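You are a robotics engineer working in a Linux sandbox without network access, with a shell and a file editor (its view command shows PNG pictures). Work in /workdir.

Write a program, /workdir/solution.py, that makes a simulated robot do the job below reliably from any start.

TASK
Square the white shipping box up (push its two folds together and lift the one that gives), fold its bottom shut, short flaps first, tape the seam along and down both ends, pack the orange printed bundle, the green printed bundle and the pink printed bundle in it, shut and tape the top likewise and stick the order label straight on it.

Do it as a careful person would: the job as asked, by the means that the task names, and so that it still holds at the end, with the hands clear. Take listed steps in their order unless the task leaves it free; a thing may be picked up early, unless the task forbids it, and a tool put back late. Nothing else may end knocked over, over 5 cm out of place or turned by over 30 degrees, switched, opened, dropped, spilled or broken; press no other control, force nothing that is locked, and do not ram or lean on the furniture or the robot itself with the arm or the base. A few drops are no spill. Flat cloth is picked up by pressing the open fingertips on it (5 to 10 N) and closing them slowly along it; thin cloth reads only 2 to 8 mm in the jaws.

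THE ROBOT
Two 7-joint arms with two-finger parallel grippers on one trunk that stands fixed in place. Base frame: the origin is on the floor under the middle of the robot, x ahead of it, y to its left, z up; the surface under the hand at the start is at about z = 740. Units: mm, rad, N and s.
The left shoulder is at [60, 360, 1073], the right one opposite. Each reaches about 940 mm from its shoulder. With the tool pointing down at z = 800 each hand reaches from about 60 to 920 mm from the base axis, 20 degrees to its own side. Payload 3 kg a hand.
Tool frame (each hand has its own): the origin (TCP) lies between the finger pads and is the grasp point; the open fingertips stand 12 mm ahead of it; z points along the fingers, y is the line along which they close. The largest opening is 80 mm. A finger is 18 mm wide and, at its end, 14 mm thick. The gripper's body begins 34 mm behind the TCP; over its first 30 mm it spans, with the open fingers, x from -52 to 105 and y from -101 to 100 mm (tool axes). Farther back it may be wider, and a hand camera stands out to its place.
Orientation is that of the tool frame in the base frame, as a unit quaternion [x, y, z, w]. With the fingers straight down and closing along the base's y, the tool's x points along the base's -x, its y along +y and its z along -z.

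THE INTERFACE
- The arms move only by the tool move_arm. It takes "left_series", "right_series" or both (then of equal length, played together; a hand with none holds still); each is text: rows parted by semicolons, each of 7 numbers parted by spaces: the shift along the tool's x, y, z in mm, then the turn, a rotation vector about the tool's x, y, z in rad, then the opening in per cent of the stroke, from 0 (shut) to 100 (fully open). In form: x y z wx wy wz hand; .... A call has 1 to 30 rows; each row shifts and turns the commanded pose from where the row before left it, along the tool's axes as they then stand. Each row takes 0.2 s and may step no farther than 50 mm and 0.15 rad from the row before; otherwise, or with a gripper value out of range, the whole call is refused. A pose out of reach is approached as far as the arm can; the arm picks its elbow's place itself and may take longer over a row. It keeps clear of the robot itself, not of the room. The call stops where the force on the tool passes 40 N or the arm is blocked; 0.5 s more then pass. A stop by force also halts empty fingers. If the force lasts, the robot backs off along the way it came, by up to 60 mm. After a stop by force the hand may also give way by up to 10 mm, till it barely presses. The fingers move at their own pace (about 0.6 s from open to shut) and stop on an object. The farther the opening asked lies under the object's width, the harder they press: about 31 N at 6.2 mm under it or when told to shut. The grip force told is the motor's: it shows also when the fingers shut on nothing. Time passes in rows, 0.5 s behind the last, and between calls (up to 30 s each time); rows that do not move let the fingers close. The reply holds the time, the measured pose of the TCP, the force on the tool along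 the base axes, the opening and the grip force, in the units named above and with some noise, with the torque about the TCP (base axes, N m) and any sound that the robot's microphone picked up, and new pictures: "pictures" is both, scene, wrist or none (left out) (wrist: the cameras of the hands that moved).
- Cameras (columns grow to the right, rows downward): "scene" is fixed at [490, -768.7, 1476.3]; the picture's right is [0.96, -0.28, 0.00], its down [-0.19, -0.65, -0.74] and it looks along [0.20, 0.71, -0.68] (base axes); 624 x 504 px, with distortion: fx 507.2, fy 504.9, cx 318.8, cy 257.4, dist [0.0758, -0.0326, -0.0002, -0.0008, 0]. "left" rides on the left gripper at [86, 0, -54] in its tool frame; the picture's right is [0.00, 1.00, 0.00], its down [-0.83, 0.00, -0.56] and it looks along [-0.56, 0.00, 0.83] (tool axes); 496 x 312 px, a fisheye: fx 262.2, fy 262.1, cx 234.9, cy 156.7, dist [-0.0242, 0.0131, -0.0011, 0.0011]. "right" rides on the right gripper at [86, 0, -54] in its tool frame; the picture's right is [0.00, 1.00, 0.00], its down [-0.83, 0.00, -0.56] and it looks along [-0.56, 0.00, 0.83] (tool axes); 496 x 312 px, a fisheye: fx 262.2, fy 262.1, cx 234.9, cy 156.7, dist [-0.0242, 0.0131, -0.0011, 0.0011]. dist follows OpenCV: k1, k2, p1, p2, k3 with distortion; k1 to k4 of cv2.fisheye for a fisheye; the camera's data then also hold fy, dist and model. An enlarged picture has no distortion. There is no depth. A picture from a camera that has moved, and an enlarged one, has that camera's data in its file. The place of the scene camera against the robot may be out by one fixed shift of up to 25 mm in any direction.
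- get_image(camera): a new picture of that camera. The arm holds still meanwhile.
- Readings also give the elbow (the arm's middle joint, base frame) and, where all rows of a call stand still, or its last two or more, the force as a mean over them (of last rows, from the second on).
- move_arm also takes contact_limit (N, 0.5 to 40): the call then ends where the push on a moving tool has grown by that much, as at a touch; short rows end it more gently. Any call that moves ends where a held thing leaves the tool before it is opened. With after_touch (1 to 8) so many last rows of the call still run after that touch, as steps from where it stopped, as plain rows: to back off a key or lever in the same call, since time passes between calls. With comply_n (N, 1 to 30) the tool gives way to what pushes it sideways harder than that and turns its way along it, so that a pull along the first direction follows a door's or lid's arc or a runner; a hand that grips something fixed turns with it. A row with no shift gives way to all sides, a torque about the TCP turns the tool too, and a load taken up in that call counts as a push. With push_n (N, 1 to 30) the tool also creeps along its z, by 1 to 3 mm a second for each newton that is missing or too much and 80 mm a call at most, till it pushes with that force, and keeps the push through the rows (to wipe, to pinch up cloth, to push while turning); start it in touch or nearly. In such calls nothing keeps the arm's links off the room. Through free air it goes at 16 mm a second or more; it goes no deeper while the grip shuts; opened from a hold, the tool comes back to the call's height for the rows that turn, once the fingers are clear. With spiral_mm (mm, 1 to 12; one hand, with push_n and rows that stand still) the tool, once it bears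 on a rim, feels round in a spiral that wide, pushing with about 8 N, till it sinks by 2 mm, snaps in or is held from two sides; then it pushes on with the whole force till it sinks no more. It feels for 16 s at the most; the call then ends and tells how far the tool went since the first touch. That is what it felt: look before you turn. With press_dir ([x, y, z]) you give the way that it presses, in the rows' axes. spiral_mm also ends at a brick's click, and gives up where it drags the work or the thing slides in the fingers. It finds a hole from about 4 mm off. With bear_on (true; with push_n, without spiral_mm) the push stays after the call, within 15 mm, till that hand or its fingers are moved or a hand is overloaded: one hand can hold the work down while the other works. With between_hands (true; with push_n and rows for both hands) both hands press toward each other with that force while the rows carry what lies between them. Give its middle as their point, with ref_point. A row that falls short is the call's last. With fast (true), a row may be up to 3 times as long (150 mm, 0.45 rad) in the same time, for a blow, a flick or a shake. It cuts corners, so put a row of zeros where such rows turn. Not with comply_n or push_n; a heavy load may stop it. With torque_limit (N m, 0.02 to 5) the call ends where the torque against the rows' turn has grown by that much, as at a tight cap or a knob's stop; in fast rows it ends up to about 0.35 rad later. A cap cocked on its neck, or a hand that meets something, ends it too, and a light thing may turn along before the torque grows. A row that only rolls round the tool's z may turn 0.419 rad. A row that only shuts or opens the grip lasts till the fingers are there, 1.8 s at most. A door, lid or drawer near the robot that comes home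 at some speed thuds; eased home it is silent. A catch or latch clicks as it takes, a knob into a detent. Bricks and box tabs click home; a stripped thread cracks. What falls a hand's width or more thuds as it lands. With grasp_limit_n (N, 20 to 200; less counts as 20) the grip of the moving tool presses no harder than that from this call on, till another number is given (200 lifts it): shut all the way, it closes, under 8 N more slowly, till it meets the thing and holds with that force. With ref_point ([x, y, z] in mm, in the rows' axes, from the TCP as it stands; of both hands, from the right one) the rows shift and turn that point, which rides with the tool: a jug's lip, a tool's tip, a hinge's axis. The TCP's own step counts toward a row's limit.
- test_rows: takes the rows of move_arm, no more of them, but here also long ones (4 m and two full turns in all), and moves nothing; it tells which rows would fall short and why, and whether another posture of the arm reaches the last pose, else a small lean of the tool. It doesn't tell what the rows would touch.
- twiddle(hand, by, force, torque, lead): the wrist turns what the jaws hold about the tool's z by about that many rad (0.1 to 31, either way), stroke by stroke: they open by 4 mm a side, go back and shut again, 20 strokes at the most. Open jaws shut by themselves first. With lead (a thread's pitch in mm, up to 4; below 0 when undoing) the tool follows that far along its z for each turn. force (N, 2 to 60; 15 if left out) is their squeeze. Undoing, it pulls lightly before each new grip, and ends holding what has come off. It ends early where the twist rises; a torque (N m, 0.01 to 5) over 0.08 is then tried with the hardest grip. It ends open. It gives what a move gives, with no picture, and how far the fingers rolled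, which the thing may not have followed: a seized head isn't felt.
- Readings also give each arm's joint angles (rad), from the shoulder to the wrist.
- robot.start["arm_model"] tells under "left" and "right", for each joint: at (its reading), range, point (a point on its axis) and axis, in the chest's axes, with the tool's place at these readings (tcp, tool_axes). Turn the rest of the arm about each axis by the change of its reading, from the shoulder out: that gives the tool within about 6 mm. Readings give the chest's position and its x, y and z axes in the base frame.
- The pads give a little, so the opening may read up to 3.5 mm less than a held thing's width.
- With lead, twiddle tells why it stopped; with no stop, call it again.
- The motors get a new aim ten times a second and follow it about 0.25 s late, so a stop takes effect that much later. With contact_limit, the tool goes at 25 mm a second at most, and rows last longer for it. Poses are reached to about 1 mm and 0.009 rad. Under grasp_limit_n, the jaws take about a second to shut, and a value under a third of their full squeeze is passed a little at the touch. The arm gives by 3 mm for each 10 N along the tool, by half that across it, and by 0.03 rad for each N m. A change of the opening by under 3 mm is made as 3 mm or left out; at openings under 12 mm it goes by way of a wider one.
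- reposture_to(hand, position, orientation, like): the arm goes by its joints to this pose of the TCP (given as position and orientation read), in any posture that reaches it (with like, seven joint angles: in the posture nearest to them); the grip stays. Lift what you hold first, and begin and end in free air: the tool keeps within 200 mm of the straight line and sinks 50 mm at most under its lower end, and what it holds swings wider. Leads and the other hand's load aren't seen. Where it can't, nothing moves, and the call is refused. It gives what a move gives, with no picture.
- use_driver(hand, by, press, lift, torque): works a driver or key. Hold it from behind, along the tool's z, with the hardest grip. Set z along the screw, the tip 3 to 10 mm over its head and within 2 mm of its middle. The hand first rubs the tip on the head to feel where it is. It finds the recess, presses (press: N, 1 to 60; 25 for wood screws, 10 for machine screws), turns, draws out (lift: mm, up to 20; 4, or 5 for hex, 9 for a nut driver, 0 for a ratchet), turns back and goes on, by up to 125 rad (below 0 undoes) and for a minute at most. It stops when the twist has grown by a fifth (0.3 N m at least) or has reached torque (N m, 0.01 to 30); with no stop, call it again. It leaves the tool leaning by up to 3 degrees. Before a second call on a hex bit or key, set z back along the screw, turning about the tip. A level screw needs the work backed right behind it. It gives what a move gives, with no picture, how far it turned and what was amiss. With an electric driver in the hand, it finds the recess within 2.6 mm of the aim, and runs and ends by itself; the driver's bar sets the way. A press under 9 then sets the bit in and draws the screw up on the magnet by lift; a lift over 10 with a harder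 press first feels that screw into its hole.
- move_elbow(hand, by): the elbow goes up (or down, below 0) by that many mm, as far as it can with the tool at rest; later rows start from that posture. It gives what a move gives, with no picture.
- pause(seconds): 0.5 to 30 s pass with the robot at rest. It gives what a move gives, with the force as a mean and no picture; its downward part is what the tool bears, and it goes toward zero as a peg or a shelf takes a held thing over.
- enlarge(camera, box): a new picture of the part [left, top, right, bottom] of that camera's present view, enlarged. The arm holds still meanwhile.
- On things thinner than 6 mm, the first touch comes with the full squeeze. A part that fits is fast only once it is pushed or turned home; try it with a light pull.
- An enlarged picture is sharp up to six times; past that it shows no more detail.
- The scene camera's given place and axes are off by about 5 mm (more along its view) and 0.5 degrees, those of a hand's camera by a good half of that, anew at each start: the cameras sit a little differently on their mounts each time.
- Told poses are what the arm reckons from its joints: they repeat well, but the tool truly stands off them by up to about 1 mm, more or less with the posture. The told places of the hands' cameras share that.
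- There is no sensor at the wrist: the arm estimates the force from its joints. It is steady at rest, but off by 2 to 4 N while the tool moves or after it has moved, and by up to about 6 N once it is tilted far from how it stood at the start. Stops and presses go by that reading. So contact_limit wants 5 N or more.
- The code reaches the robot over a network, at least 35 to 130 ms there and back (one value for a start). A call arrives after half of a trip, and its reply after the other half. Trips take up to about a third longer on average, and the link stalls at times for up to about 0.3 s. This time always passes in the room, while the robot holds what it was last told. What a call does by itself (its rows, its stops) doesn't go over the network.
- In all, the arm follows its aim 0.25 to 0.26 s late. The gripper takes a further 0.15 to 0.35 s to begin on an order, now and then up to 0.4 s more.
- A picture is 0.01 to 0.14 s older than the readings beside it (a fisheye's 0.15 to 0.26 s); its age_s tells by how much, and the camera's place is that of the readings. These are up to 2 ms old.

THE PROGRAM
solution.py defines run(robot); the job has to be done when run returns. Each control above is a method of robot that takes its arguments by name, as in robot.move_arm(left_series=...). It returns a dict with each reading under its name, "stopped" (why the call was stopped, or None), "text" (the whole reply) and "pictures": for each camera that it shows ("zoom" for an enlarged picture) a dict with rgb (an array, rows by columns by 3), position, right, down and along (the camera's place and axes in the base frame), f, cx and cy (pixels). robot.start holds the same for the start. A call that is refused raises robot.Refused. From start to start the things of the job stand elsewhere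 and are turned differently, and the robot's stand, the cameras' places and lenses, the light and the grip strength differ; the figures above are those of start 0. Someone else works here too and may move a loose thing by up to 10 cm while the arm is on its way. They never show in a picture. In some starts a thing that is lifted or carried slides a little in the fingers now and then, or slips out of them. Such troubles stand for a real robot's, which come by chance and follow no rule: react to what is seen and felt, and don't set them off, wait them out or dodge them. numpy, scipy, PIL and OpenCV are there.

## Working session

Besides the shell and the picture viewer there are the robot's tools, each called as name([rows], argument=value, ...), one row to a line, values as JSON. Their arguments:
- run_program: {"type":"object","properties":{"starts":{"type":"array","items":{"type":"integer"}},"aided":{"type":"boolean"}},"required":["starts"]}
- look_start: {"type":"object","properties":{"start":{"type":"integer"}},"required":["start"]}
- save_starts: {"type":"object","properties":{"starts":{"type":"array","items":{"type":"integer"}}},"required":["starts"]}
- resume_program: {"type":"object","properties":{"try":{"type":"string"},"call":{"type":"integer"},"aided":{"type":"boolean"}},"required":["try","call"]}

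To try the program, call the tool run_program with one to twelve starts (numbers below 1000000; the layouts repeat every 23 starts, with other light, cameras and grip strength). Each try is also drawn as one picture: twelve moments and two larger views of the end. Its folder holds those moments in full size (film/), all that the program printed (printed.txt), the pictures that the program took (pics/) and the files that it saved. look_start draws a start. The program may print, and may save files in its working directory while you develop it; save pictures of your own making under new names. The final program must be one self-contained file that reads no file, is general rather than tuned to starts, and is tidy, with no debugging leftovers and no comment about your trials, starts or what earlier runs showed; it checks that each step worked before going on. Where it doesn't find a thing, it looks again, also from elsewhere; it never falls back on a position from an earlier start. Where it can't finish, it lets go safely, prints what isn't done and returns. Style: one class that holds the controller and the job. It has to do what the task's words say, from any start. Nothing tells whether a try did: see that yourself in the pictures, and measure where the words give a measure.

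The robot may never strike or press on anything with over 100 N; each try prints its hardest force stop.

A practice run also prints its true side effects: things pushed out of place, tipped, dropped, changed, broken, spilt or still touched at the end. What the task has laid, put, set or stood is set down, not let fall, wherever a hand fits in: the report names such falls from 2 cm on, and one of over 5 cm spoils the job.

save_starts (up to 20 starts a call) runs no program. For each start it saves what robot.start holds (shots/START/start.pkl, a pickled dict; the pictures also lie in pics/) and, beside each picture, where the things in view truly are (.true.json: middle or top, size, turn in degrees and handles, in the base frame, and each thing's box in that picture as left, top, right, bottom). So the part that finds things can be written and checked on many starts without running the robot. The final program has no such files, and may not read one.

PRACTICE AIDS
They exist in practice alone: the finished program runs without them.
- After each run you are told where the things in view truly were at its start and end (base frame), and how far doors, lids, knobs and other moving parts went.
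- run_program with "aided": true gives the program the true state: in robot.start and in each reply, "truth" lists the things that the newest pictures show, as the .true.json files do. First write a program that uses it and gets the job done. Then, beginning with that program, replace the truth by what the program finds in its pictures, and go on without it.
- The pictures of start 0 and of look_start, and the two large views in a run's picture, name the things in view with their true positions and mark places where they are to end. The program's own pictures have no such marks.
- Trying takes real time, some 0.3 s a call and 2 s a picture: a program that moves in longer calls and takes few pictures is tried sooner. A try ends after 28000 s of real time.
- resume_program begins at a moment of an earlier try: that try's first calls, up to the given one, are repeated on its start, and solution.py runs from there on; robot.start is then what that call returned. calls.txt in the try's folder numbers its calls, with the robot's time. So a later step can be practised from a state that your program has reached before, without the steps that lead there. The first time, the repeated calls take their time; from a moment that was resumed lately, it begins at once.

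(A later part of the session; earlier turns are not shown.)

resume_program(try="088_start19", call=204, aided=true)

```text
start 19: the program ran to its end; ended at 853 s after 160 calls; force stops 0; side effects: none; picture: runs/090_start19/film.png
truly, at the start (base frame, mm): white shipping box middle [682.0, -6.0, 742.0], turned -83.0 degrees; orange printed bundle middle [747.0, 210.0, 754.0], turned 3.0 degrees; white shipping box inside top [642.0, -11.0, 823.0], turned -83.0 degrees; green printed bundle middle [927.0, 296.0, 754.0], turned -178.0 degrees; pink printed bundle middle [785.0, 449.0, 754.0], turned -8.0 degrees; order label middle [737.0, -538.0, 815.0], turned -81.0 degrees; white shipping box back bottom flap middle [615.0, -175.0, 751.0], turned to 0.0 degrees (shut 90.0, open 0.0); white shipping box right bottom flap middle [625.0, -229.0, 745.0], turned to -0.0 degrees (shut 90.0, open 0.0); white shipping box back wall middle [700.0, -165.0, 751.0], turned to 178.0 degrees (shut 90.0, open 0.0); white shipping box right wall middle [707.0, -220.0, 745.0], turned to 2.0 degrees (shut 90.0, open 0.0); white shipping box front bottom flap middle [596.0, -16.0, 742.0], turned to 0.0 degrees (shut 90.0, open 0.0); white shipping box back top flap middle [786.0, -155.0, 751.0], turned to 0.0 degrees (shut 90.0, open 0.0); white shipping box left bottom flap middle [593.0, 39.0, 748.0], turned to 0.0 degrees (shut 90.0, open 0.0); white shipping box left wall middle [675.0, 49.0, 748.0], turned to 2.0 degrees (shut 90.0, open 0.0); red tape gun middle [802.0, -348.0, 769.0], turned -9.0 degrees; white shipping box left top flap middle [757.0, 59.0, 748.0], turned to 0.0 degrees (shut 90.0, open 0.0)
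truly, at the end (base frame, mm): white shipping box middle [667.0, -142.0, 787.0], turned 164.0 degrees; orange printed bundle middle [698.0, -30.0, 761.0], turned 166.0 degrees; white shipping box inside top [690.0, -64.0, 748.0], turned 164.0 degrees; green printed bundle middle [778.0, 151.0, 754.0], turned -173.0 degrees; pink printed bundle middle [785.0, 449.0, 754.0], turned -8.0 degrees; order label middle [737.0, -538.0, 815.0], turned -81.0 degrees; white shipping box front top flap middle [656.0, -180.0, 842.0], turned to -77.9 degrees (shut 90.0, open 0.0); white shipping box back top flap middle [723.0, 53.0, 842.0], turned to -77.4 degrees (shut 90.0, open 0.0); white shipping box right top flap middle [558.0, -25.0, 870.0], turned to -0.0 degrees (shut 90.0, open 0.0); white shipping box left top flap middle [821.0, -102.0, 870.0], turned to 0.0 degrees (shut 90.0, open 0.0); white shipping box back wall middle [712.0, 15.0, 787.0], turned to 90.6 degrees (shut 90.0, open 0.0); white shipping box right wall middle [558.0, -25.0, 787.0], turned to 89.4 degrees (shut 90.0, open 0.0); white shipping box left wall middle [821.0, -102.0, 787.0], turned to 89.4 degrees (shut 90.0, open 0.0); white shipping box front bottom flap middle [679.0, -103.0, 742.0], turned to 90.3 degrees (shut 90.0, open 0.0); white shipping box back bottom flap middle [701.0, -24.0, 742.0], turned to 90.3 degrees (shut 90.0, open 0.0); white shipping box right bottom flap middle [598.0, -36.0, 746.0], turned to 90.0 degrees (shut 90.0, open 0.0)
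truly, parts that move: white shipping box back bottom flap turns from 90 (shut) to 0 (open) degrees: 0 at the start, 0 to 90.5 on the way, 90.3 at the end; white shipping box right bottom flap turns from 90 (shut) to 0 (open) degrees: -0 at the start, -0 to 152.8 on the way, 90 at the end; white shipping box back wall turns from 90 (shut) to 0 (open) degrees: 178 at the start, 45 to 178 on the way, 90.6 at the end; white shipping box right wall turns from 90 (shut) to 0 (open) degrees: 2 at the start, 2 to 135 on the way, 89.4 at the end; white shipping box front bottom flap turns from 90 (shut) to 0 (open) degrees: 0 at the start, -0.3 to 90.5 on the way, 90.3 at the end; white shipping box back top flap turns from 90 (shut) to 0 (open) degrees: 0 at the start, -145.9 to 1.2 on the way, -77.4 at the end; white shipping box left bottom flap turns from 90 (shut) to 0 (open) degrees: 0 at the start, 0 to 153.2 on the way, 90 at the end; white shipping box left wall turns from 90 (shut) to 0 (open) degrees: 2 at the start, 2 to 135 on the way, 89.4 at the end
17 t=544 L[726 132 782] f[1. 2.4 4.8] w0 j0.1,0.6,-1.4 R[ 520 -300 1130] f[-1.2 -0.7 0.4] w0 j0.0,1.2,0.1 
meant [724.3 130.    2.8]
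   orange v23 0.85 0.42 e[-2  0  0] [ 2.   3.  -0.2] tilt 0
 grasp 129.64 18.26;dragged #231 t=576 L[787 203 782] f[-1.5 -2.6 2.3] w0 j0.0,0.8,-1.4 R[ 520 -300 1130] f[-2.9 -0.9 -0.4] w0 j0.0,1.2,0.1 
   orange v24 0.98 0.38 e[-1 -1  0] [ 0.  -1.6  0.3] tilt 0
 grasp 25.47 0.00;gripped #241 t=596 L[831 200 762] f[-0.5 0.8 0. ] w42 j-0.1,1.0,0.3 R[ 520 -300 1130] f[ 1.3 -0.3 -0.4] w0 j0.0,1.2,0.1 
 box 0.83 [2.  0.5 0. ]; held 0.60 -2.25 0.02; true slip [-1.3 -1.1  1.4] 11
low #250 t=621 L[660 -21 796] f[-0.9 -0.2 0.6] w42 j-0.6,1.2,-2.5 R[ 632 -275 1131] f[ 1.2 -0.2 0.7] w0 j0.2,1.1,-1.3 
out #252 t=625 L[660 -21 990] f[-0.8 -0.3 -2.2] w48 j-0.5,1.5,-2.6 R[ 632 -275 1130] f[1.5 0.1 0.4] w0 j0.2,1.1,-1.3 
   spread v26 0.97 [688.2 -63.  -16.4] d[ 0  4 -1] c75  
     [('o', 0, 34, 761.0, 182, 0)]
 packed 0.89;== green 255
   green v27 0.65 0.40 e[-4 -1 -1] [-0.6  1.   0. ] tilt 0
 grasp 32.89 0.00;gripped #264 t=654 L[875 294 764] f[-1. 0.9 3.2] w42 j-0.5,0.9,-2.9 R[ 520 -300 1130] f[-1.4 0.3 -0.2] w0 j0.0,1.2,0.1 
   search v31 0.33 0.23 e[-5 94 -6]
   green v31 0.33 0.23 e[-5 94 -6] [0. 0. 0.] tilt 180
 
  RETRY lay_in not found: green;   spread v32 0.96 [688.2 -63.  -16.4] d[0 0 0] c75  
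     [('o', 0, 34, 761.0, 182, 0)]
 packed 0.00;   search v36 0.33 0.21 e[-5 94 -6]
   green v36 0.33 0.21 e[-5 94 -6] [0. 0. 0.] tilt 180
 
  RETRY lay_in not found: green;   spread v37 0.96 [688.2 -62.5 -16.4] d[0 0 0] c76  
     [('o', 0, 34, 761.0, 182, 0)]
 packed 0.00;   search v41 0.33 0.23 e[-5 94 -6]
   green v41 0.33 0.23 e[-5 94 -6] [0. 0. 0.] tilt 180
 
  RETRY lay_in not found: green;   spread v42 0.95 [687.7 -62.5 -16.4] d[0 0 0] c76  
     [('o', 1, 34, 761.0, 182, 0)]
 packed 0.00;   search v46 0.33 0.23 e[-5 94 -6]
   green v46 0.33 0.23 e[-5 94 -6] [0. 0. 0.] tilt 180
 
  RETRY lay_in not found: green;   spread v47 0.96 [688.4 -62.5 -16.4] d[1 0 0] c76  
     [('o', 0, 34, 761.0, 182, 0)]
 packed 0.00;FAILED not found: green [('<lambda>', 1521), ('pack', 1636), ('pack', 1398), ('persist', 1479)]
failed #363 t=851 L[ 712 20 1090] f[-0.4 0.6 -1.7] w80 j-0.2,1.4,-1.3 R[ 663 -144 1089] f[-1.1 -0.4 -0.7] w48 j-0.1,1.2,-0.9 
      BOX[667, -142, 787] y164 t90 Bw=91 bbf=90 btf=-77 fbf=90 ftf=-78 ltf=0 lw=89 rbf=90 rtf=-0 rw=89
[[0.279, 0.67, 0.33, 1.073, -0.204, 1.436, -1.285], [0.171, 0.279, 0.195, 1.655, -0.056, 1.218, -0.909]]
```

```bash
cd /workdir; ls; ls src dev | head -100; wc -l src/*.py
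```

```text
dev
pics
runs
shots
solution.py
src
start0
dev:
base.py
c1.py
dry.py
ed.py
ends.py
final.py
k1.py
k2.py
k20.py
k21.py
k22.py
k23.py
k3.py
k4.py
k5.py
k6.py
lay.py
layouts.pkl
lg.py
lib.py
mk.py
mont.py
pk.py
steps.py
t1.py
t10.py
t11.py
t12.py
t13.py
t14.py
t15.py
t16.py
t17.py
t2.py
t3.py
t4.py
t5.py
t6.py
t7.py
t8.py
t9.py
y_exp_ends.py
y_exp_head.py

src:
a_head.py
b_vision.py
c_ctrl.py
d_look.py
e_job.py
y_aids.py
y_exp.py
z_dev.py
  159 src/a_head.py
  231 src/b_vision.py
  165 src/c_ctrl.py
  178 src/d_look.py
  780 src/e_job.py
   47 src/y_aids.py
   16 src/y_exp.py
   75 src/z_dev.py
 1651 total
```

```bash
cd /workdir; cat src/a_head.py src/b_vision.py
```

```text
"""Erect, tape, pack, seal and label a shipping box with two arms.

Lengths are in mm and angles in degrees. A spot is (x, y, yaw) on the table; its
axes are u (along the thing) and n (to the left of u). A hand's pose is (place of
the TCP, rotation matrix), and a waypoint is a pose with the opening in per cent.
"""
from contextlib import suppress
from functools import partial
from itertools import product

import cv2
import numpy as np
from scipy.spatial.transform import Rotation

X, Y, Z = np.eye(3)
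HANDS = ('left', 'right')
SIDE = {'left': 1, 'right': -1}
# The table's height, and how far in from its edge it is free.
TABLE, TABLE_DEEP = 740.0, 350.0
SHOULDER = {'left': np.array([60.0, 360.0, 1073.0]), 'right': np.array([60.0, -360.0, 1073.0])}
WRIST, REACH, APART = 210.0, 790.0, 270.0

# The hand in its own axes, and its bulky parts as (middle, half length in x, half length in y).
TIP, FINGER_HALF, FINGER_THICK = 12.0, 9.0, 14.0
HAND_PARTS = [([0.0, 0.0, -34.0], 32.0, 101.0), ([0.0, 0.0, -90.0], 32.0, 101.0), ([60.0, 0.0, -60.0], 45.0, 25.0)]

# The box: lengths between its creases, and outer half sizes.
LONG, WIDE, DEEP, FLAP, CARD = 270.0, 160.0, 91.0, 80.0, 3.4
HALF_LONG, HALF_WIDE = 138.5, 83.4
# Heights of the short and the long flaps' creases, upside down and upright.
CREASES = {'bottom': (909.0, 912.0), 'top': (830.0, 832.5)}
FLOOR = 748.0

# A bundle's length, and its width and height as it lies flat or on its side.
BUNDLE_LONG, SECTIONS = 245.0, [(42.0, 28.0), (28.0, 42.0)]
COLOURS = ('orange', 'green', 'pink')
# Ways to take a bundle: the hand's pitch and roll, and how far from the middle.
GRASPS = [(10.0, roll, off_centre) for roll in (0.0, -6.0, 6.0, -12.0, 12.0) for off_centre in (45.0, 65.0)]
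# Ways to slide a bundle under the fingertips: where along it they press, and which way they go.
DRAGS = [(0.0, heading) for heading in range(0, 360, 45)] + [(100.0, 0), (-100.0, 180)]

# The tape gun as it lies, from the middle of its handle.
GUN_HEIGHT, GUN_HANDLE = 769.0, 22.0
GUN_GRIP, GUN_LEAN = np.array([65.0, 0.0, 1.0]), 5.0
ROLLER, ROLLER_RADIUS = np.array([235.0, -33.0, 0.0]), 12.0
TAPE_END, END_LEAN = 42.0, 80.0

LABEL = np.array([114.0, 76.0])
LABEL_HEIGHT, LABEL_ASIDE = 815.0, 38.0

# What each thing covers of the table, as discs (along, aside, radius); the label's includes its feeder.
FOOTPRINTS = {
    'gun': [(along, 0.0, 13.0) for along in range(-55, 70, 15)] + [(131.0, 26.0, 57.0), (235.0, -33.0, 25.0)],
    'label': [(along, aside, 0.0) for along in range(-36, 90, 20) for aside in (-59.0, 59.0)]
             + [(-57.0, aside, 0.0) for aside in (-38.0, 0.0, 38.0)],
    'box': [(along, aside, 20.0) for along in range(-120, 121, 30) for aside in range(-140, 141, 35)],
    **{colour: [(along, 0.0, 22.0) for along in range(-105, 106, 21)] for colour in COLOURS},
}

# Joint angles that the arms keep near to in each kind of work.
POSTURES = {
    'home': {'left': [-0.06, -0.25, -0.06, 2.2, 0.0, 1.2, -0.12],
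             'right': [0.06, -0.25, 0.06, 2.2, 0.0, 1.2, 0.12]},
    'tip': {'left': [-0.18, -0.11, 0.09, 2.36, 1.59, 1.22, -0.17],
            'right': [0.17, -0.11, -0.3, 2.35, 1.54, 1.22, -0.17]},
    'turn': {'left': [0.09, 0.6, -0.06, 1.4, 1.25, 1.7, -2.04],
             'right': [0.14, 0.0, -0.3, 2.3, 1.45, 1.3, -2.26]},
}


def unit(vector):
    return np.asarray(vector, float) / np.linalg.norm(vector)


def turn(axis, angle):
    return Rotation.from_rotvec(unit(axis) * np.radians(angle)).as_matrix()


def cos(angle):
    return np.cos(np.radians(angle))


def sin(angle):
    return np.sin(np.radians(angle))


def frame(z, x):
    """The rotation whose z axis is z and whose x axis is nearest to x."""
    z = unit(z)
    x = unit(x - z * (x @ z))
    return np.column_stack([x, np.cross(z, x), z])


def axes(spot, height=0.0):
    """A spot's middle at some height, and its axes u and n."""
    x, y, yaw = spot[:3]
    return np.array([x, y, height]), turn(Z, yaw) @ X, turn(Z, yaw) @ Y


def downward(camera, lean=0.0, toward=None):
    """Fingers down with the camera on the given side, the wrist leaning toward a side."""
    return turn(np.cross(Z, camera if toward is None else toward), lean) @ frame(-Z, camera)


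def resting(point, normal, rotation, opening=0.0):
    """The waypoint at which the fingertips just touch a face around a point."""
    across = FINGER_THICK + 0.4 * opening
    lift = FINGER_HALF * abs(rotation[:, 0] @ normal) + across * abs(rotation[:, 1] @ normal)
    return point + lift * normal - TIP * rotation[:, 2], rotation, opening


def shifted(waypoint, shift):
    return (waypoint[0] + shift, *waypoint[1:])


def raised(waypoint, height):
    return shifted(waypoint, max(0.0, height - waypoint[0][2]) * Z)


def bearing(vector):
    return np.degrees(np.arctan2(vector[1], vector[0]))


def stretch(hand, waypoint):
    """How far the wrist is from the shoulder."""
    return np.linalg.norm(waypoint[0] - WRIST * waypoint[1][:, 2] - SHOULDER[hand])


def clearance(spot, half_long, half_wide, things):
    """How far a rectangle on the table stays from things, given by their names and spots."""
    discs = np.vstack([np.array(FOOTPRINTS[name]) @ turn(Z, where[2]).T + [*(where[:2] - spot[:2]), 0.0]
                       for name, where in things.items()]) @ turn(Z, spot[2])
    beyond = np.abs(discs[:, :2]) - [half_long, half_wide]
    return np.min(np.linalg.norm(np.maximum(beyond, 0.0), axis=1) + np.minimum(beyond.max(1), 0.0) - discs[:, 2])


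def hand_clearance(waypoint, things):
    """How far the gripper's body and its camera stay from tall things, with the fingers about down."""
    place, rotation = waypoint[:2]
    return min(clearance([*(place + rotation @ middle)[:2], bearing(rotation[:, 0])],
                         half_x, half_y * np.hypot(*rotation[:2, 1]), things) for middle, half_x, half_y in HAND_PARTS)


def reaching(hand, place, rotation):
    """A pose, leaned about its fingertips toward the shoulder as far as the arm needs to get there."""
    tip = place + TIP * rotation[:, 2]
    for lean in range(25):
        leaned = turn(np.cross(Z, SHOULDER[hand] - tip), lean) @ rotation
        if stretch(hand, (tip - TIP * leaned[:, 2], leaned)) < REACH + 6.0:
            break
    return tip - TIP * leaned[:, 2], leaned


def last_joint(hand, waypoint):
    """About where the last joint stands with the fingers down; it runs from -209 to 119."""
    angle = bearing(-waypoint[1][:, 0]) - bearing(waypoint[0] - SHOULDER[hand])
    return (SIDE[hand] * angle + 225.0) % 360.0 - 225.0


# ---------------------------------------------------------------- finding things
# A model is a list of features (tone, points, inward) in a thing's own axes. With
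# inward given, the tone steps up across the points; with None, it is high at them.

def project(picture, points):
    """The columns and rows at which a hand's fisheye sees points."""
    view = np.array([picture['right'], picture['down'], picture['along']], np.float32)
    x, y, z = np.moveaxis((points - picture['position']).astype(np.float32) @ view.T, -1, 0)
    radius = np.hypot(x, y) + np.float32(1e-6)
    angle = np.arctan2(radius, z)
    scale = angle * np.polyval(np.float32([*picture['dist'][3::-1], 1.0]), angle * angle) / radius
    return picture['f'] * x * scale + picture['cx'], picture['fy'] * y * scale + picture['cy']


def tones(rgb):
    """Maps of a picture's brightness and colours, scaled so that 1 is a clear difference."""
    red, green, blue = np.log(cv2.GaussianBlur(rgb.astype(np.float32), (0, 0), 0.6) + 8.0).transpose(2, 0, 1)
    hues = {'orange': np.minimum(red - green, green - blue), 'pink': np.minimum(red - green, 3.0 * (blue - green) + 0.1),
            'green': green - np.maximum(red, blue), 'red': red - green - np.abs(green - blue)}
    return {'light': red / 0.25, 'blue': (blue - red) / 0.2,
            'rim': cv2.morphologyEx(red - blue, cv2.MORPH_TOPHAT, np.ones((7, 7))) / 0.09 - 0.45,
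            **{hue: np.maximum(level - 0.1, 0.0) / 0.2 for hue, level in hues.items()}}


def sample(picture, tone, points, spread=0):
    """A tone at points (rows, columns, 3), its peaks widened by spread pixels; NaN out of view."""
    maps = picture['tones']
    if spread and (tone, spread) not in maps:
        maps[tone, spread] = cv2.GaussianBlur(cv2.dilate(maps[tone], np.ones((2 * spread - 1,) * 2)), (0, 0), spread / 2)
    columns, rows = project(picture, points)
    return cv2.remap(maps[tone, spread] if spread else maps[tone], columns.astype(np.float32), rows.astype(np.float32),
                     cv2.INTER_LINEAR, borderMode=cv2.BORDER_CONSTANT, borderValue=np.nan)


def match(pictures, model, poses, width):
    """How well a model fits, from 0 to 1, at each pose (x, y, yaw, rise), to within width."""
    def placed(points):
        cosine, sine = cos(poses[:, 2:3]), sin(poses[:, 2:3])
        return np.stack([poses[:, :1] + cosine * points[:, 0] - sine * points[:, 1],
                         poses[:, 1:2] + sine * points[:, 0] + cosine * points[:, 1], poses[:, 3:4] + points[:, 2]], -1)

    total = seen = 0.0
    for tone, points, inward in model:
        spots = [placed(points)] if inward is None else [placed(points + side * width * inward) for side in (1, -1)]
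        for picture in pictures:
            if inward is None:
                level = sample(picture, tone, spots[0], max(1, round(width)))
            else:
                level = sample(picture, tone, spots[0]) - sample(picture, tone, spots[1])
            total, seen = total + np.nansum(np.tanh(level), 1), seen + np.isfinite(level).sum(1)
    return total / np.maximum(seen, sum(len(points) for _, points, _ in model))


def fit(pictures, build, guess, spans, step=8.0):
    """Search the poses (x, y, yaw, rise, shape) within spans of a guess; return the best and its match."""
    size = max(np.hypot(*points[:, :2].T).max() for _, points, _ in build(guess[4]))
    scale = np.array([1.0, 1.0, 70.0 / size, 1.0, 0.5])

    def grid(centre, counts, pace):
        lines = [value + pace * unit_step * np.arange(-count, count + 1)
                 for value, count, unit_step in zip(centre, counts, scale)]
        return np.stack(np.meshgrid(*lines), -1).reshape(-1, 5)

    def scores(poses, width):
        result = np.zeros(len(poses))
        for shape in np.unique(poses[:, 4]):
            same = np.flatnonzero(poses[:, 4] == shape)
            for part in np.array_split(same, len(same) // 2000 + 1):
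                result[part] = match(pictures, build(shape), poses[part].astype(np.float32), width)
        return result

    poses = grid(guess, np.round(np.array(spans) / scale / step).astype(int), step)
    rough, found = scores(poses, 0.9 * step), []
    for _ in range(4):
        pose = poses[np.argmax(rough)]
        rough[np.abs((poses - pose) / scale).max(1) < 2.1 * step] = -1.0
        for pace, width in (step / 2, 0.7 * step), (step / 4, 0.4 * step), (step / 8, step / 4), (step / 20, step / 4):
            for _ in range(6):
                near = grid(pose, np.sign(spans).astype(int), pace)
                before, pose = pose, near[np.argmax(scores(near, width))]
                if np.allclose(before, pose):
                    break
        found.append((pose, scores(pose[None], 0.4 * step)[0]))
    return max(found, key=lambda each: each[1])


def edge(tone, start, end, inward=None, count=10):
    return tone, np.linspace(start, end, 2 * count + 1)[1::2], None if inward is None else unit(inward)


def sides(tone, half_long, half_wide, height, count, middle=(0.0, 0.0)):
    """The two edges along x of a level rectangle."""
    return [edge(tone, *([middle[0] + end * half_long, middle[1] + side * half_wide, height] for end in (-1, 1)), -side * Y, count)
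            for side in (-1, 1)]


def ends(tone, half_long, half_wide, height, count, middle=(0.0, 0.0)):
    """The two edges along y of a level rectangle."""
    return [edge(tone, *([middle[0] + end * half_long, middle[1] + side * half_wide, height] for side in (-1, 1)), -end * X, count)
            for end in (-1, 1)]


def outline(tone, half_long, half_wide, height, count, middle=(0.0, 0.0)):
    return (sides(tone, half_long, half_wide, height, count, middle)
            + ends(tone, half_long, half_wide, height, count, middle))


def pads_model(opening):
    """The dark pads against the grey fingers, for a hand that points down with its camera behind."""
    features = []
    for side in -1, 1:
        tip, heel, far = np.array([[-8.0, 9.3, -11.5], [-8.0, 9.3, 4.0], [10.0, 9.3, 4.0]]) * [1, side, 1] + side * opening / 2 * Y
        features += [edge('light', tip, heel, side * Y, 6), edge('light', heel, far, side * Y + Z, 6),
                     edge('light', tip, tip - 7.0 * side * Y, -Z, 4)]
    return features


def flat_model(_):
    return outline('light', (LONG + WIDE) / 2, FLAP + DEEP / 2, TABLE + 10.0, 14)


def sleeve_model(corner):
    """The top wall of the sleeve as it lies, and the end wall that leans away from the left hand."""
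    slope, half = cos(corner) * X + sin(corner) * Z, (FLAP + DEEP / 2) * Y
    foot = (TABLE + 2 * CARD) * Z - (LONG + WIDE * cos(corner)) / 2 * X
    return (outline('light', LONG / 2, half[1], foot[2] + WIDE * slope[2], 12, (WIDE / 2 * slope[0], 0.0))
            + [edge('light', foot + side * half, foot + side * half + WIDE * slope, -side * Y, 6) for side in (-1, 1)]
            + [edge('light', foot - half, foot + half, slope, 8)])


def rims(height, corner, short):
    """The brown cut edges of flaps that stand upright."""
    across = (WIDE + CARD) / 2 * np.array([cos(corner), sin(corner), 0.0])
    pairs = [(side * across, 131.0 * X) for side in (-1, 1)] + [(end * 136.0 * X, 0.94 * across) for end in (-1, 1) if short]
    return [edge('rim', height * Z + middle - half, height * Z + middle + half, count=14) for middle, half in pairs]


def upturned_model(corner):
    return rims(CREASES['bottom'][1] + FLAP, corner, True)


def half_shut_model(_):
    """Upside down, with the short flaps folded in."""
    flaps = [ends('light', FLAP / 2, 50.0, CREASES['bottom'][0], 7, (end * (LONG - FLAP) / 2, 0.0)) for end in (-1, 1)]
    return rims(CREASES['bottom'][1] + FLAP, 90.0, False) + flaps[0] + flaps[1]


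def upright_model(_):
    return rims(CREASES['top'][1] + FLAP, 90.0, True)


def spread_model(angle):
    """Upright, with the long flaps bent out by an angle."""
    features = []
    for side in -1, 1:
        out, crease = sin(angle) * side * Y + cos(angle) * Z, side * (WIDE + CARD) / 2 * Y + CREASES['top'][1] * Z
        for start in crease, crease + FLAP * out:
            features.append(edge('light', start - 125.0 * X, start + 125.0 * X, out if start is crease else -out))
        features += [edge('light', crease + 133.0 * end * X, crease + 133.0 * end * X + FLAP * out, -end * X, 7) for end in (-1, 1)]
    return features


def shut_model(height):
    """The white top on either side of the tape."""
    return (sides('light', 130.0, HALF_WIDE - 1.0, height, 12)
            + ends('light', 136.0, 22.0, height, 6, (0.0, -56.0)) + ends('light', 136.0, 22.0, height, 6, (0.0, 56.0)))


def packed_model(colour, width, height, _):
    """A bundle's coloured end caps."""
    caps = [outline(colour, 8.6, width / 2, height, 3, (end * 114.0, 0.0)) for end in (-1, 1)]
    return caps[0] + caps[1]


def bundle_model(colour, width, height, _):
    return packed_model(colour, width, height, _) + sides('light', 100.0, width / 2, height, 6)


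def held_model(colour, width, thickness, middle, pitch):
    """A bundle about the point where it is held, its far end tipped down by pitch."""
    features = packed_model(colour, width, thickness / 2, None) + sides('light', 40.0, width / 2, thickness / 2, 6, (40.0, 0.0))
    return [(tone, (points + middle) @ turn(Y, pitch).T, turn(Y, pitch) @ inward) for tone, points, inward in features]


def gun_model(_):
    """The red handle and the red hub of the roll."""
    around = np.array([turn(Z, angle) @ X for angle in range(0, 360, 18)])
    return sides('red', 55.0, 11.5, 774.0, 10, (5.0, 0.0)) + [('red', [131.0, 26.0, 793.0] + 35.5 * around, -around)]


def label_model(_):
    return outline('light', LABEL[0] / 2, LABEL[1] / 2, LABEL_HEIGHT, 8)


def stuck_label_model(_):
    """The label's edges where it lies over the tape."""
    half_long, half_wide, height = *LABEL / 2, CREASES['top'][1] + CARD / 2
    return ([edge('orange', [-half_long, half_wide, height], [half_long, half_wide, height], Y, 7)]
            + [edge('orange', [end * half_long, half_wide - 12.0, height], [end * half_long, half_wide, height], end * X, 6)
               for end in (-1, 1)])


def table_model(_):
    return [edge('blue', [0.0, -600.0, TABLE], [0.0, 600.0, TABLE], X, 80)]


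def tape_model(height):
    return [edge('orange', [-130.0, aside, height], [130.0, aside, height], count=13) for aside in (-12.0, 12.0)]


# The states of the box: model, its shape and the shape's span, least match, and the hands' height for a look.
STATES = {
    'flat': (flat_model, 0.0, 0.0, 0.6, 1030.0),
    'sleeve': (sleeve_model, 60.0, 40.0, 0.45, 1100.0),
    'upturned': (upturned_model, 90.0, 20.0, 0.33, 1170.0),
    'half shut': (half_shut_model, 0.0, 0.0, 0.55, 1170.0),
    'bottom shut': (shut_model, CREASES['bottom'][1] + CARD / 2, 0.0, 0.6, 1100.0),
    'upright': (upright_model, 0.0, 0.0, 0.33, 1090.0),
    'spread': (spread_model, 78.0, 12.0, 0.55, 1090.0),
    'top shut': (shut_model, CREASES['top'][1] + CARD / 2, 0.0, 0.65, 1020.0),
}
# The things on the table: a model for each way to lie, least match, and the middle and spans of where they may be.
THINGS = {
    'gun': ([gun_model], 0.55, (700.0, -350.0, 0.0), (230.0, 300.0, 80.0)),
    'label': ([label_model], 0.5, (800.0, -520.0, 0.0), (220.0, 220.0, 45.0)),
    **{colour: ([partial(bundle_model, colour, width, TABLE + thickness) for width, thickness in SECTIONS],
                0.4, (770.0, 230.0, 0.0), (230.0, 470.0, 90.0)) for colour in COLOURS},
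}
```

```bash
cd /workdir; cat src/c_ctrl.py src/d_look.py
```

```text
class Packer:
    """Drives the robot through the job. A step that cannot be done raises RuntimeError."""

    def __init__(self, robot):
        self.robot = robot
        self.reading = dict(robot.start)
        self.aim = {hand: self.pose(hand) for hand in HANDS}
        self.opening = {hand: 100.0 for hand in HANDS}
        self.heard = ''
        self.mounts = {hand: np.zeros(3) for hand in HANDS}
        self.pictures = []
        self.things = {}
        self.table_edge = None
        self.box = None
        self.corner = None
        self.state = 'flat'
        self.held = None
        self.put_down = None

    # ------------------------------------------------------------ controller

    def pose(self, hand):
        return (np.array(self.reading[hand + '_position'], float),
                Rotation.from_quat(self.reading[hand + '_orientation']).as_matrix())

    def force(self, hand):
        return np.array(self.reading[hand + '_contact_force'], float)

    def torque(self, hand):
        return np.array(self.reading[hand + '_ft_torque'], float)

    def width(self, hand):
        return self.reading[hand + '_width']

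    def holds(self, hand, thickness):
        return abs(self.width(hand) - thickness) < 4.5

    def section(self, hand):
        """The width and height of the bundle in a hand, or None if it holds none."""
        return next((section for section in SECTIONS if self.holds(hand, section[0])), None)

    def hears(self, sound):
        """Tell whether a sound has come since it was last asked for."""
        came, self.heard = sound in self.heard, self.heard.replace(sound, '')
        return came

    def note(self, reply):
        self.reading.update(reply)
        self.heard += str(reply.get('heard') or '')
        return reply

    def move(self, left=None, right=None, step=45.0, swing=8.0, settle=0, may_stop=False, **options):
        """Play waypoints with one hand or both in step; tell whether they got to the end.

        A waypoint may be short or hold None for what stays as it is. No row goes
        farther than step or turns more than swing; settle rows stand still at the end.
        """
        ways = {hand: way if isinstance(way, list) else [way]
                for hand, way in zip(HANDS, (left, right)) if way is not None}
        tracks = {hand: [(*self.aim[hand], self.opening[hand])] for hand in ways}
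        for index in range(max(map(len, ways.values()))):
            legs, count = {}, 1
            for hand, way in ways.items():
                start, given = tracks[hand][-1], (*way[min(index, len(way) - 1)], None, None)
                place, rotation, opening = (old if new is None else new for old, new in zip(start, given))
                place, rotation = reaching(hand, np.asarray(place, float), rotation)
                shift = place - start[0]
                spin = Rotation.from_matrix(start[1].T @ rotation).as_rotvec()
                legs[hand] = start, shift, spin, opening
                rows = max(np.linalg.norm(shift) / step, np.degrees(np.linalg.norm(spin)) / swing)
                count = max(count, int(np.ceil(rows)))
            for hand, (start, shift, spin, opening) in legs.items():
                tracks[hand] += [(start[0] + shift * part,
                                  start[1] @ Rotation.from_rotvec(spin * part).as_matrix(), opening)
                                 for part in np.arange(1, count + 1) / count]
        for track in tracks.values():
            track += [track[-1]] * settle
        total = len(track)
        for first in range(0, total - 1, 30):
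            parts = {hand: track[first:first + 31] for hand, track in tracks.items()}
            series = {hand + '_series': self.rows(part) for hand, part in parts.items()}
            reply = self.note(self.robot.move_arm(**series, **options))
            for hand, part in parts.items():
                self.aim[hand], self.opening[hand] = part[-1][:2], part[-1][2]
            why = reply['stopped'] or ('a pose is out of reach' if 'out of reach' in reply['text'] else None)
            if why:
                self.aim.update({hand: self.pose(hand) for hand in (HANDS if reply['stopped'] else ways)})
                if not may_stop:
                    raise RuntimeError(why)
                return False
        return True

    @staticmethod
    def rows(track):
        return '; '.join(
            '%.3f %.3f %.3f %.6f %.6f %.6f %.1f' % (
                *(before.T @ (place - origin)), *Rotation.from_matrix(before.T @ rotation).as_rotvec(), opening)
            for (origin, before, _), (place, rotation, opening) in zip(track, track[1:]))

    def both(self, waypoint, stages, **options):
        """Move both hands through waypoint(hand, *stage) for each stage."""
        return self.move(*([waypoint(hand, *stage) for stage in stages] for hand in HANDS), **options)

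    def grip(self, opening, *hands):
        self.move(**{hand: (None, None, opening) for hand in hands}, settle=4, may_stop=True)

    def rise(self, height, *hands, **options):
        """Take hands straight up to at least this height."""
        self.move(**{hand: raised(self.aim[hand], height) for hand in hands or HANDS}, **options)

    def press(self, hand, depth, force):
        """Go down by up to depth; where the fingertips meet something, stay pressing on it with about this force."""
        if not self.move(**{hand: shifted(self.aim[hand], -depth * Z)}, step=4.0, settle=1, contact_limit=force, may_stop=True):
            self.move(**{hand: shifted(self.pose(hand), -0.35 * force * Z)}, settle=2)

    def travel(self, height, left=None, right=None, **options):
        """Bring hands over their waypoints at this height or more; they swivel well apart, each the way it can."""
        goals = {hand: raised(goal, height) for hand, goal in zip(HANDS, (left, right)) if goal is not None}
        starts = {hand: raised(self.aim[hand], height) if hand in goals else self.aim[hand] for hand in HANDS}
        joints = {hand: (last_joint(hand, starts[hand]), last_joint(hand, goal)) for hand, goal in goals.items()}
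        ways = {hand: [starts[hand]] for hand in goals}
        if max(abs(first - last) for first, last in joints.values()) > 25.0:
            for part in 0.0, 0.5, 1.0:
                places = {hand: start[0] + part * (goals.get(hand, start)[0] - start[0]) for hand, start in starts.items()}
                gap = places['left'] - places['right']
                lack = max(0.0, np.sqrt(max(0.0, APART ** 2 - gap[0] ** 2)) - gap[1]) / len(goals)
                for hand, goal in goals.items():
                    heading = bearing(places[hand] - SHOULDER[hand]) + SIDE[hand] * np.mean(joints[hand])
                    rotation = {0.0: starts[hand][1], 0.5: downward(turn(Z, heading) @ -X), 1.0: goal[1]}[part]
                    ways[hand].append((places[hand] + SIDE[hand] * lack * Y, rotation))
        self.move(**{hand: way + [goals[hand]] for hand, way in ways.items()}, **options)
        self.true_up(*goals)

    def true_up(self, *hands):
        """In free air, take out what the reckoned aim has drifted from the pose that the arm tells."""
        for hand in hands:
            (place, rotation), (aimed_place, aimed) = self.pose(hand), self.aim[hand]
            error = Rotation.from_matrix(aimed.T @ rotation).as_rotvec()
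            if np.linalg.norm(place - aimed_place) > 1.5 or np.linalg.norm(error) > 0.012:
                self.aim[hand] = place, aimed @ Rotation.from_rotvec(0.6 * error).as_matrix()

    def wait(self, seconds):
        self.note(self.robot.pause(seconds=seconds))

    def repose(self, hand, waypoint, posture):
        place, rotation = reaching(hand, *waypoint[:2])
        self.note(self.robot.reposture_to(hand=hand, position=place.tolist(), like=POSTURES[posture][hand],
                                          orientation=Rotation.from_matrix(rotation).as_quat().tolist()))
        self.aim[hand] = self.pose(hand)

    def go_home(self, *hands):
        hands = hands or HANDS
        self.rise(1100.0, *hands, may_stop=True)
        for hand in hands:
            self.repose(hand, (np.array([520.0, 300.0 * SIDE[hand], 1130.0]), downward(-X)), 'home')

    def hover(self, centre, side, apart, height):
        """Hold both hands above a thing, their cameras looking in from two sides."""
        self.travel(height, *((centre + SIDE[hand] * apart * side, downward(SIDE[hand] * side)) for hand in HANDS),
                    settle=1)

    def peer(self, hand, centre, height):
        """Hold one hand where its camera has a thing on the table in full view."""
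        self.travel(height, **{hand: (centre - 50.0 * X, downward(-X))}, settle=1)

    # ------------------------------------------------------------ looking

    def look(self, *hands):
        """Take new pictures with these hands."""
        self.pictures = []
        for hand in hands or HANDS:
            picture = self.note(self.robot.get_image(camera=hand))['pictures'][hand]
            place = picture['position'] + self.mounts[hand] @ [picture['right'], picture['down'], picture['along']]
            self.pictures.append({**picture, 'position': place, 'tones': tones(picture['rgb'])})

    def find(self, model, spot, spans, step=8.0, shape=(0.0, 0.0)):
        """Fit a model to the last pictures; return its spot, its shape and how well it matches."""
        pose, quality = fit(self.pictures, model, [*spot, 0.0, shape[0]], [*spans, 0.0, shape[1]], step)
        return pose[:3], pose[4], quality

    def calibrate(self, hand):
        """Find how the camera sits on its mount from where it sees the open fingers."""
        self.look(hand)
        place, rotation = self.pose(hand)
        guess = [*place[:2], bearing(-rotation[:, 0]), place[2], self.width(hand)]
        pose, quality = fit(self.pictures, pads_model, guess, [10.0, 10.0, 0.0, 10.0, 0.0], 2.0)
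        if quality > 0.7:
            self.mounts[hand] += [self.pictures[0][axis] @ (place - pose[[0, 1, 3]]) for axis in ('right', 'down', 'along')]

    def locate(self, name, guess, spans):
        """Note where a thing lies if the last pictures show it near a guess; tell whether they do."""
        models, least = THINGS[name][:2]
        spot, _, quality = max((self.find(model, guess, spans) for model in models), key=lambda each: each[2])
        if quality >= least:
            self.things[name] = spot
        return quality >= least

    def search(self, names, hands=HANDS):
        """Look over the whole table, from one place after another, until these things are found."""
        for ahead, aside, height in (520.0, 300.0, 1130.0), (680.0, 240.0, 1090.0), (600.0, 450.0, 1060.0):
            self.travel(height, **{hand: ([ahead, SIDE[hand] * aside, height], downward(-X)) for hand in hands}, settle=1)
            self.look(*hands)
            names = [name for name in names if not self.locate(name, *THINGS[name][2:])]
            if not names:
                return
        raise RuntimeError('not found: ' + ', '.join(names))

    def survey(self):
        """Find the table's edge and everything on the table."""
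        for hand in HANDS:
            self.calibrate(hand)
        self.go_home()
        self.search(list(THINGS))
        self.table_edge = self.find(table_model, (550.0, 0.0, 0.0), (90.0, 0.0, 0.0))[0][0]
        self.box = self.find(flat_model, (720.0, 0.0, -90.0), (130.0, 220.0, 28.0), 12.0)[0]
        self.look_at_box('flat')

    def look_at(self, name, hand, height):
        """Find a thing on the table anew from right above it, following it if it has been moved."""
        for _ in range(4):
            guess = self.things[name]
            self.peer(hand, axes(guess)[0] + 50.0 * (name == 'gun') * X, height)
            self.look(hand)
            if not self.locate(name, guess, (136.0, 136.0, THINGS[name][3][2])):
                self.go_home(hand)
                self.search([name], HANDS if name in COLOURS else [hand])
            elif np.linalg.norm((self.things[name] - guess)[:2]) < 40.0:
                return
        raise RuntimeError('not found: ' + name)

    def look_at_box(self, *states):
        """Find the box from above, and which of these states it is in."""
        height, wider = max(STATES[state][4] for state in states), 0.0
        for _ in range(4):
            centre, u, n = axes(self.box)
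            side, apart = (-u, 160.0) if self.box[2] < -55.0 else (n, 85.0)
            self.hover(centre, side, apart + 20.0 * wider, min(1190.0, height + 40.0 * wider))
            self.look()
            found = []
            for state in states:
                model, *shape, least, _ = STATES[state]
                spans = np.array([110.0, 110.0, 16.0]) + wider * np.array([30.0, 30.0, 12.0])
                spot, corner, quality = self.find(model, self.box, spans, 10.0, shape)
                if quality >= least:
                    found.append((quality, state, spot, corner))
            if not found:
                wider += 1.0
                continue
            _, self.state, self.box, self.corner = max(found, key=lambda each: each[0])
            if np.linalg.norm(self.box[:2] - centre[:2]) < 50.0:
                return
        raise RuntimeError('the box is not seen as ' + ' or '.join(states))

    def sees_box(self, state, otherwise):
        self.look_at_box(state, otherwise)
        return self.state == state

    def sees_open_sleeve(self):
        return self.sees_box('sleeve', 'flat') and self.corner > 60.0

    def look_at_held_flaps(self, end):
        """See that the long flaps lie shut under the left hand, and where the box now stands."""
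        centre, u, n = axes(self.box, CREASES[end][1] + 190.0)
        self.move(right=(centre + 55.0 * u - 85.0 * n, downward(-n)), settle=1)
        self.look('right')
        spot, _, quality = self.find(shut_model, self.box, (25.0, 25.0, 8.0), 6.0, (CREASES[end][1] + CARD / 2, 0.0))
        self.log('held flaps', quality, spot - self.box)
        if quality < 0.45:
            raise RuntimeError('the long flaps are not shut')
        self.box = spot

    def sees_gun_below(self):
        """From just over the handle, see that the gun still lies where it was found."""
        self.look('right')
        spot, _, quality = self.find(gun_model, self.things['gun'], (24.0, 24.0, 8.0), 4.0)
        self.log('below', quality, spot - self.things['gun'])
        return quality > 0.45 and np.all(np.abs(spot - self.things['gun']) < [9.0, 7.0, 4.0])

    def sees_gun_at(self, place):
        self.look_at('gun', 'right', 1030.0)
        self.log('back', self.things['gun'] - place)
        return np.all(np.abs(self.things['gun'] - place) < [12.0, 12.0, 6.0])

    def sees_label_on_feeder(self):
        self.look('right')
        quality = self.find(label_model, self.things['label'], (12.0, 12.0, 6.0), 6.0)[2]
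        self.log('feeder', quality)
        return quality > 0.6

    def sees_label_on_box(self):
        """See that the label lies straight on the top, by the piece of tape that it covers."""
        self.go_home()
        self.look_at_box('top shut')
        centre, _, n = axes(self.box)
        spot, _, quality = self.find(stuck_label_model, (*(centre - LABEL_ASIDE * n)[:2], self.box[2]), (40.0, 16.0, 12.0), 4.0)
        self.log('label', quality, spot - self.box)
        self.log_label()
        return quality > 0.6 and abs(spot[2] - self.box[2]) < 5.0

    def sees_tape(self, end):
        quality = self.find(tape_model, self.box, (0.0, 12.0, 4.0), 4.0, (CREASES[end][1] + CARD / 2, 0.0))[2]
        self.log('tape', quality)
        return quality > 0.75

    def in_box(self, colour):
        """How much of a bundle's two end caps the last pictures show on the floor of the box or on another bundle."""
        ways = [(width, FLOOR + thickness) for width, thickness in SECTIONS] + [(SECTIONS[0][0], FLOOR + 2 * SECTIONS[0][1])]
        quality = max(self.find(partial(packed_model, colour, *way), self.box, (30.0, 60.0, 12.0), 6.0)[2] for way in ways)
        self.log('packed', quality)
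        return quality

    def sees_packed(self, colour):
        self.look_at_box('spread')
        self.log_box(colour)
        return self.in_box(colour) > 0.25

    def sees_bundles_covered(self):
        self.look_at_box('spread')
        return max(map(self.in_box, COLOURS)) < 0.2

    def look_at_held_bundle(self, hand, colour):
        """Let the other hand see how the bundle sits in the fingers, and where the box stands under it."""
        watcher = HANDS[hand == 'left']
        centre, _, n = axes(self.box, 1130.0)
        out = SIDE[watcher] * n
        self.travel(1130.0, **{watcher: (centre + 215.0 * out, downward(out, 12.0))}, settle=1)
        self.look(watcher)
        spot, _, quality = self.find(spread_model, self.box, (110.0, 110.0, 16.0), 10.0, (self.corner, 0.0))
        self.log('box', quality, spot - self.box)
        if quality > 0.5 and np.linalg.norm((spot - self.box)[:2]) > 6.0:
            self.box = spot
        if not self.section(hand):
            raise RuntimeError('the %s bundle has slipped' % colour)
        (place, rotation), picture = self.pose(hand), self.pictures[0]
        middle, lying = self.held[0] @ self.held[1], rotation @ self.held[1]
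        seen = {**picture, 'position': (picture['position'] - place) @ lying,
                **{axis: picture[axis] @ lying for axis in ('right', 'down', 'along')}}
        (along, *_, pitch), quality = fit([seen], partial(held_model, colour, *self.section(hand), middle), [0.0, 0.0, 0.0, 0.0, 10.0],
                                          (36.0, 0.0, 0.0, 0.0, 24.0), 6.0)
        self.log('held', quality, along, pitch)
        if quality < 0.22:
            raise RuntimeError('the %s bundle is not seen in the hand' % colour)
        self.held = self.held[1] @ (turn(Y, pitch) @ middle + along * X), self.held[1] @ turn(Y, pitch)
```

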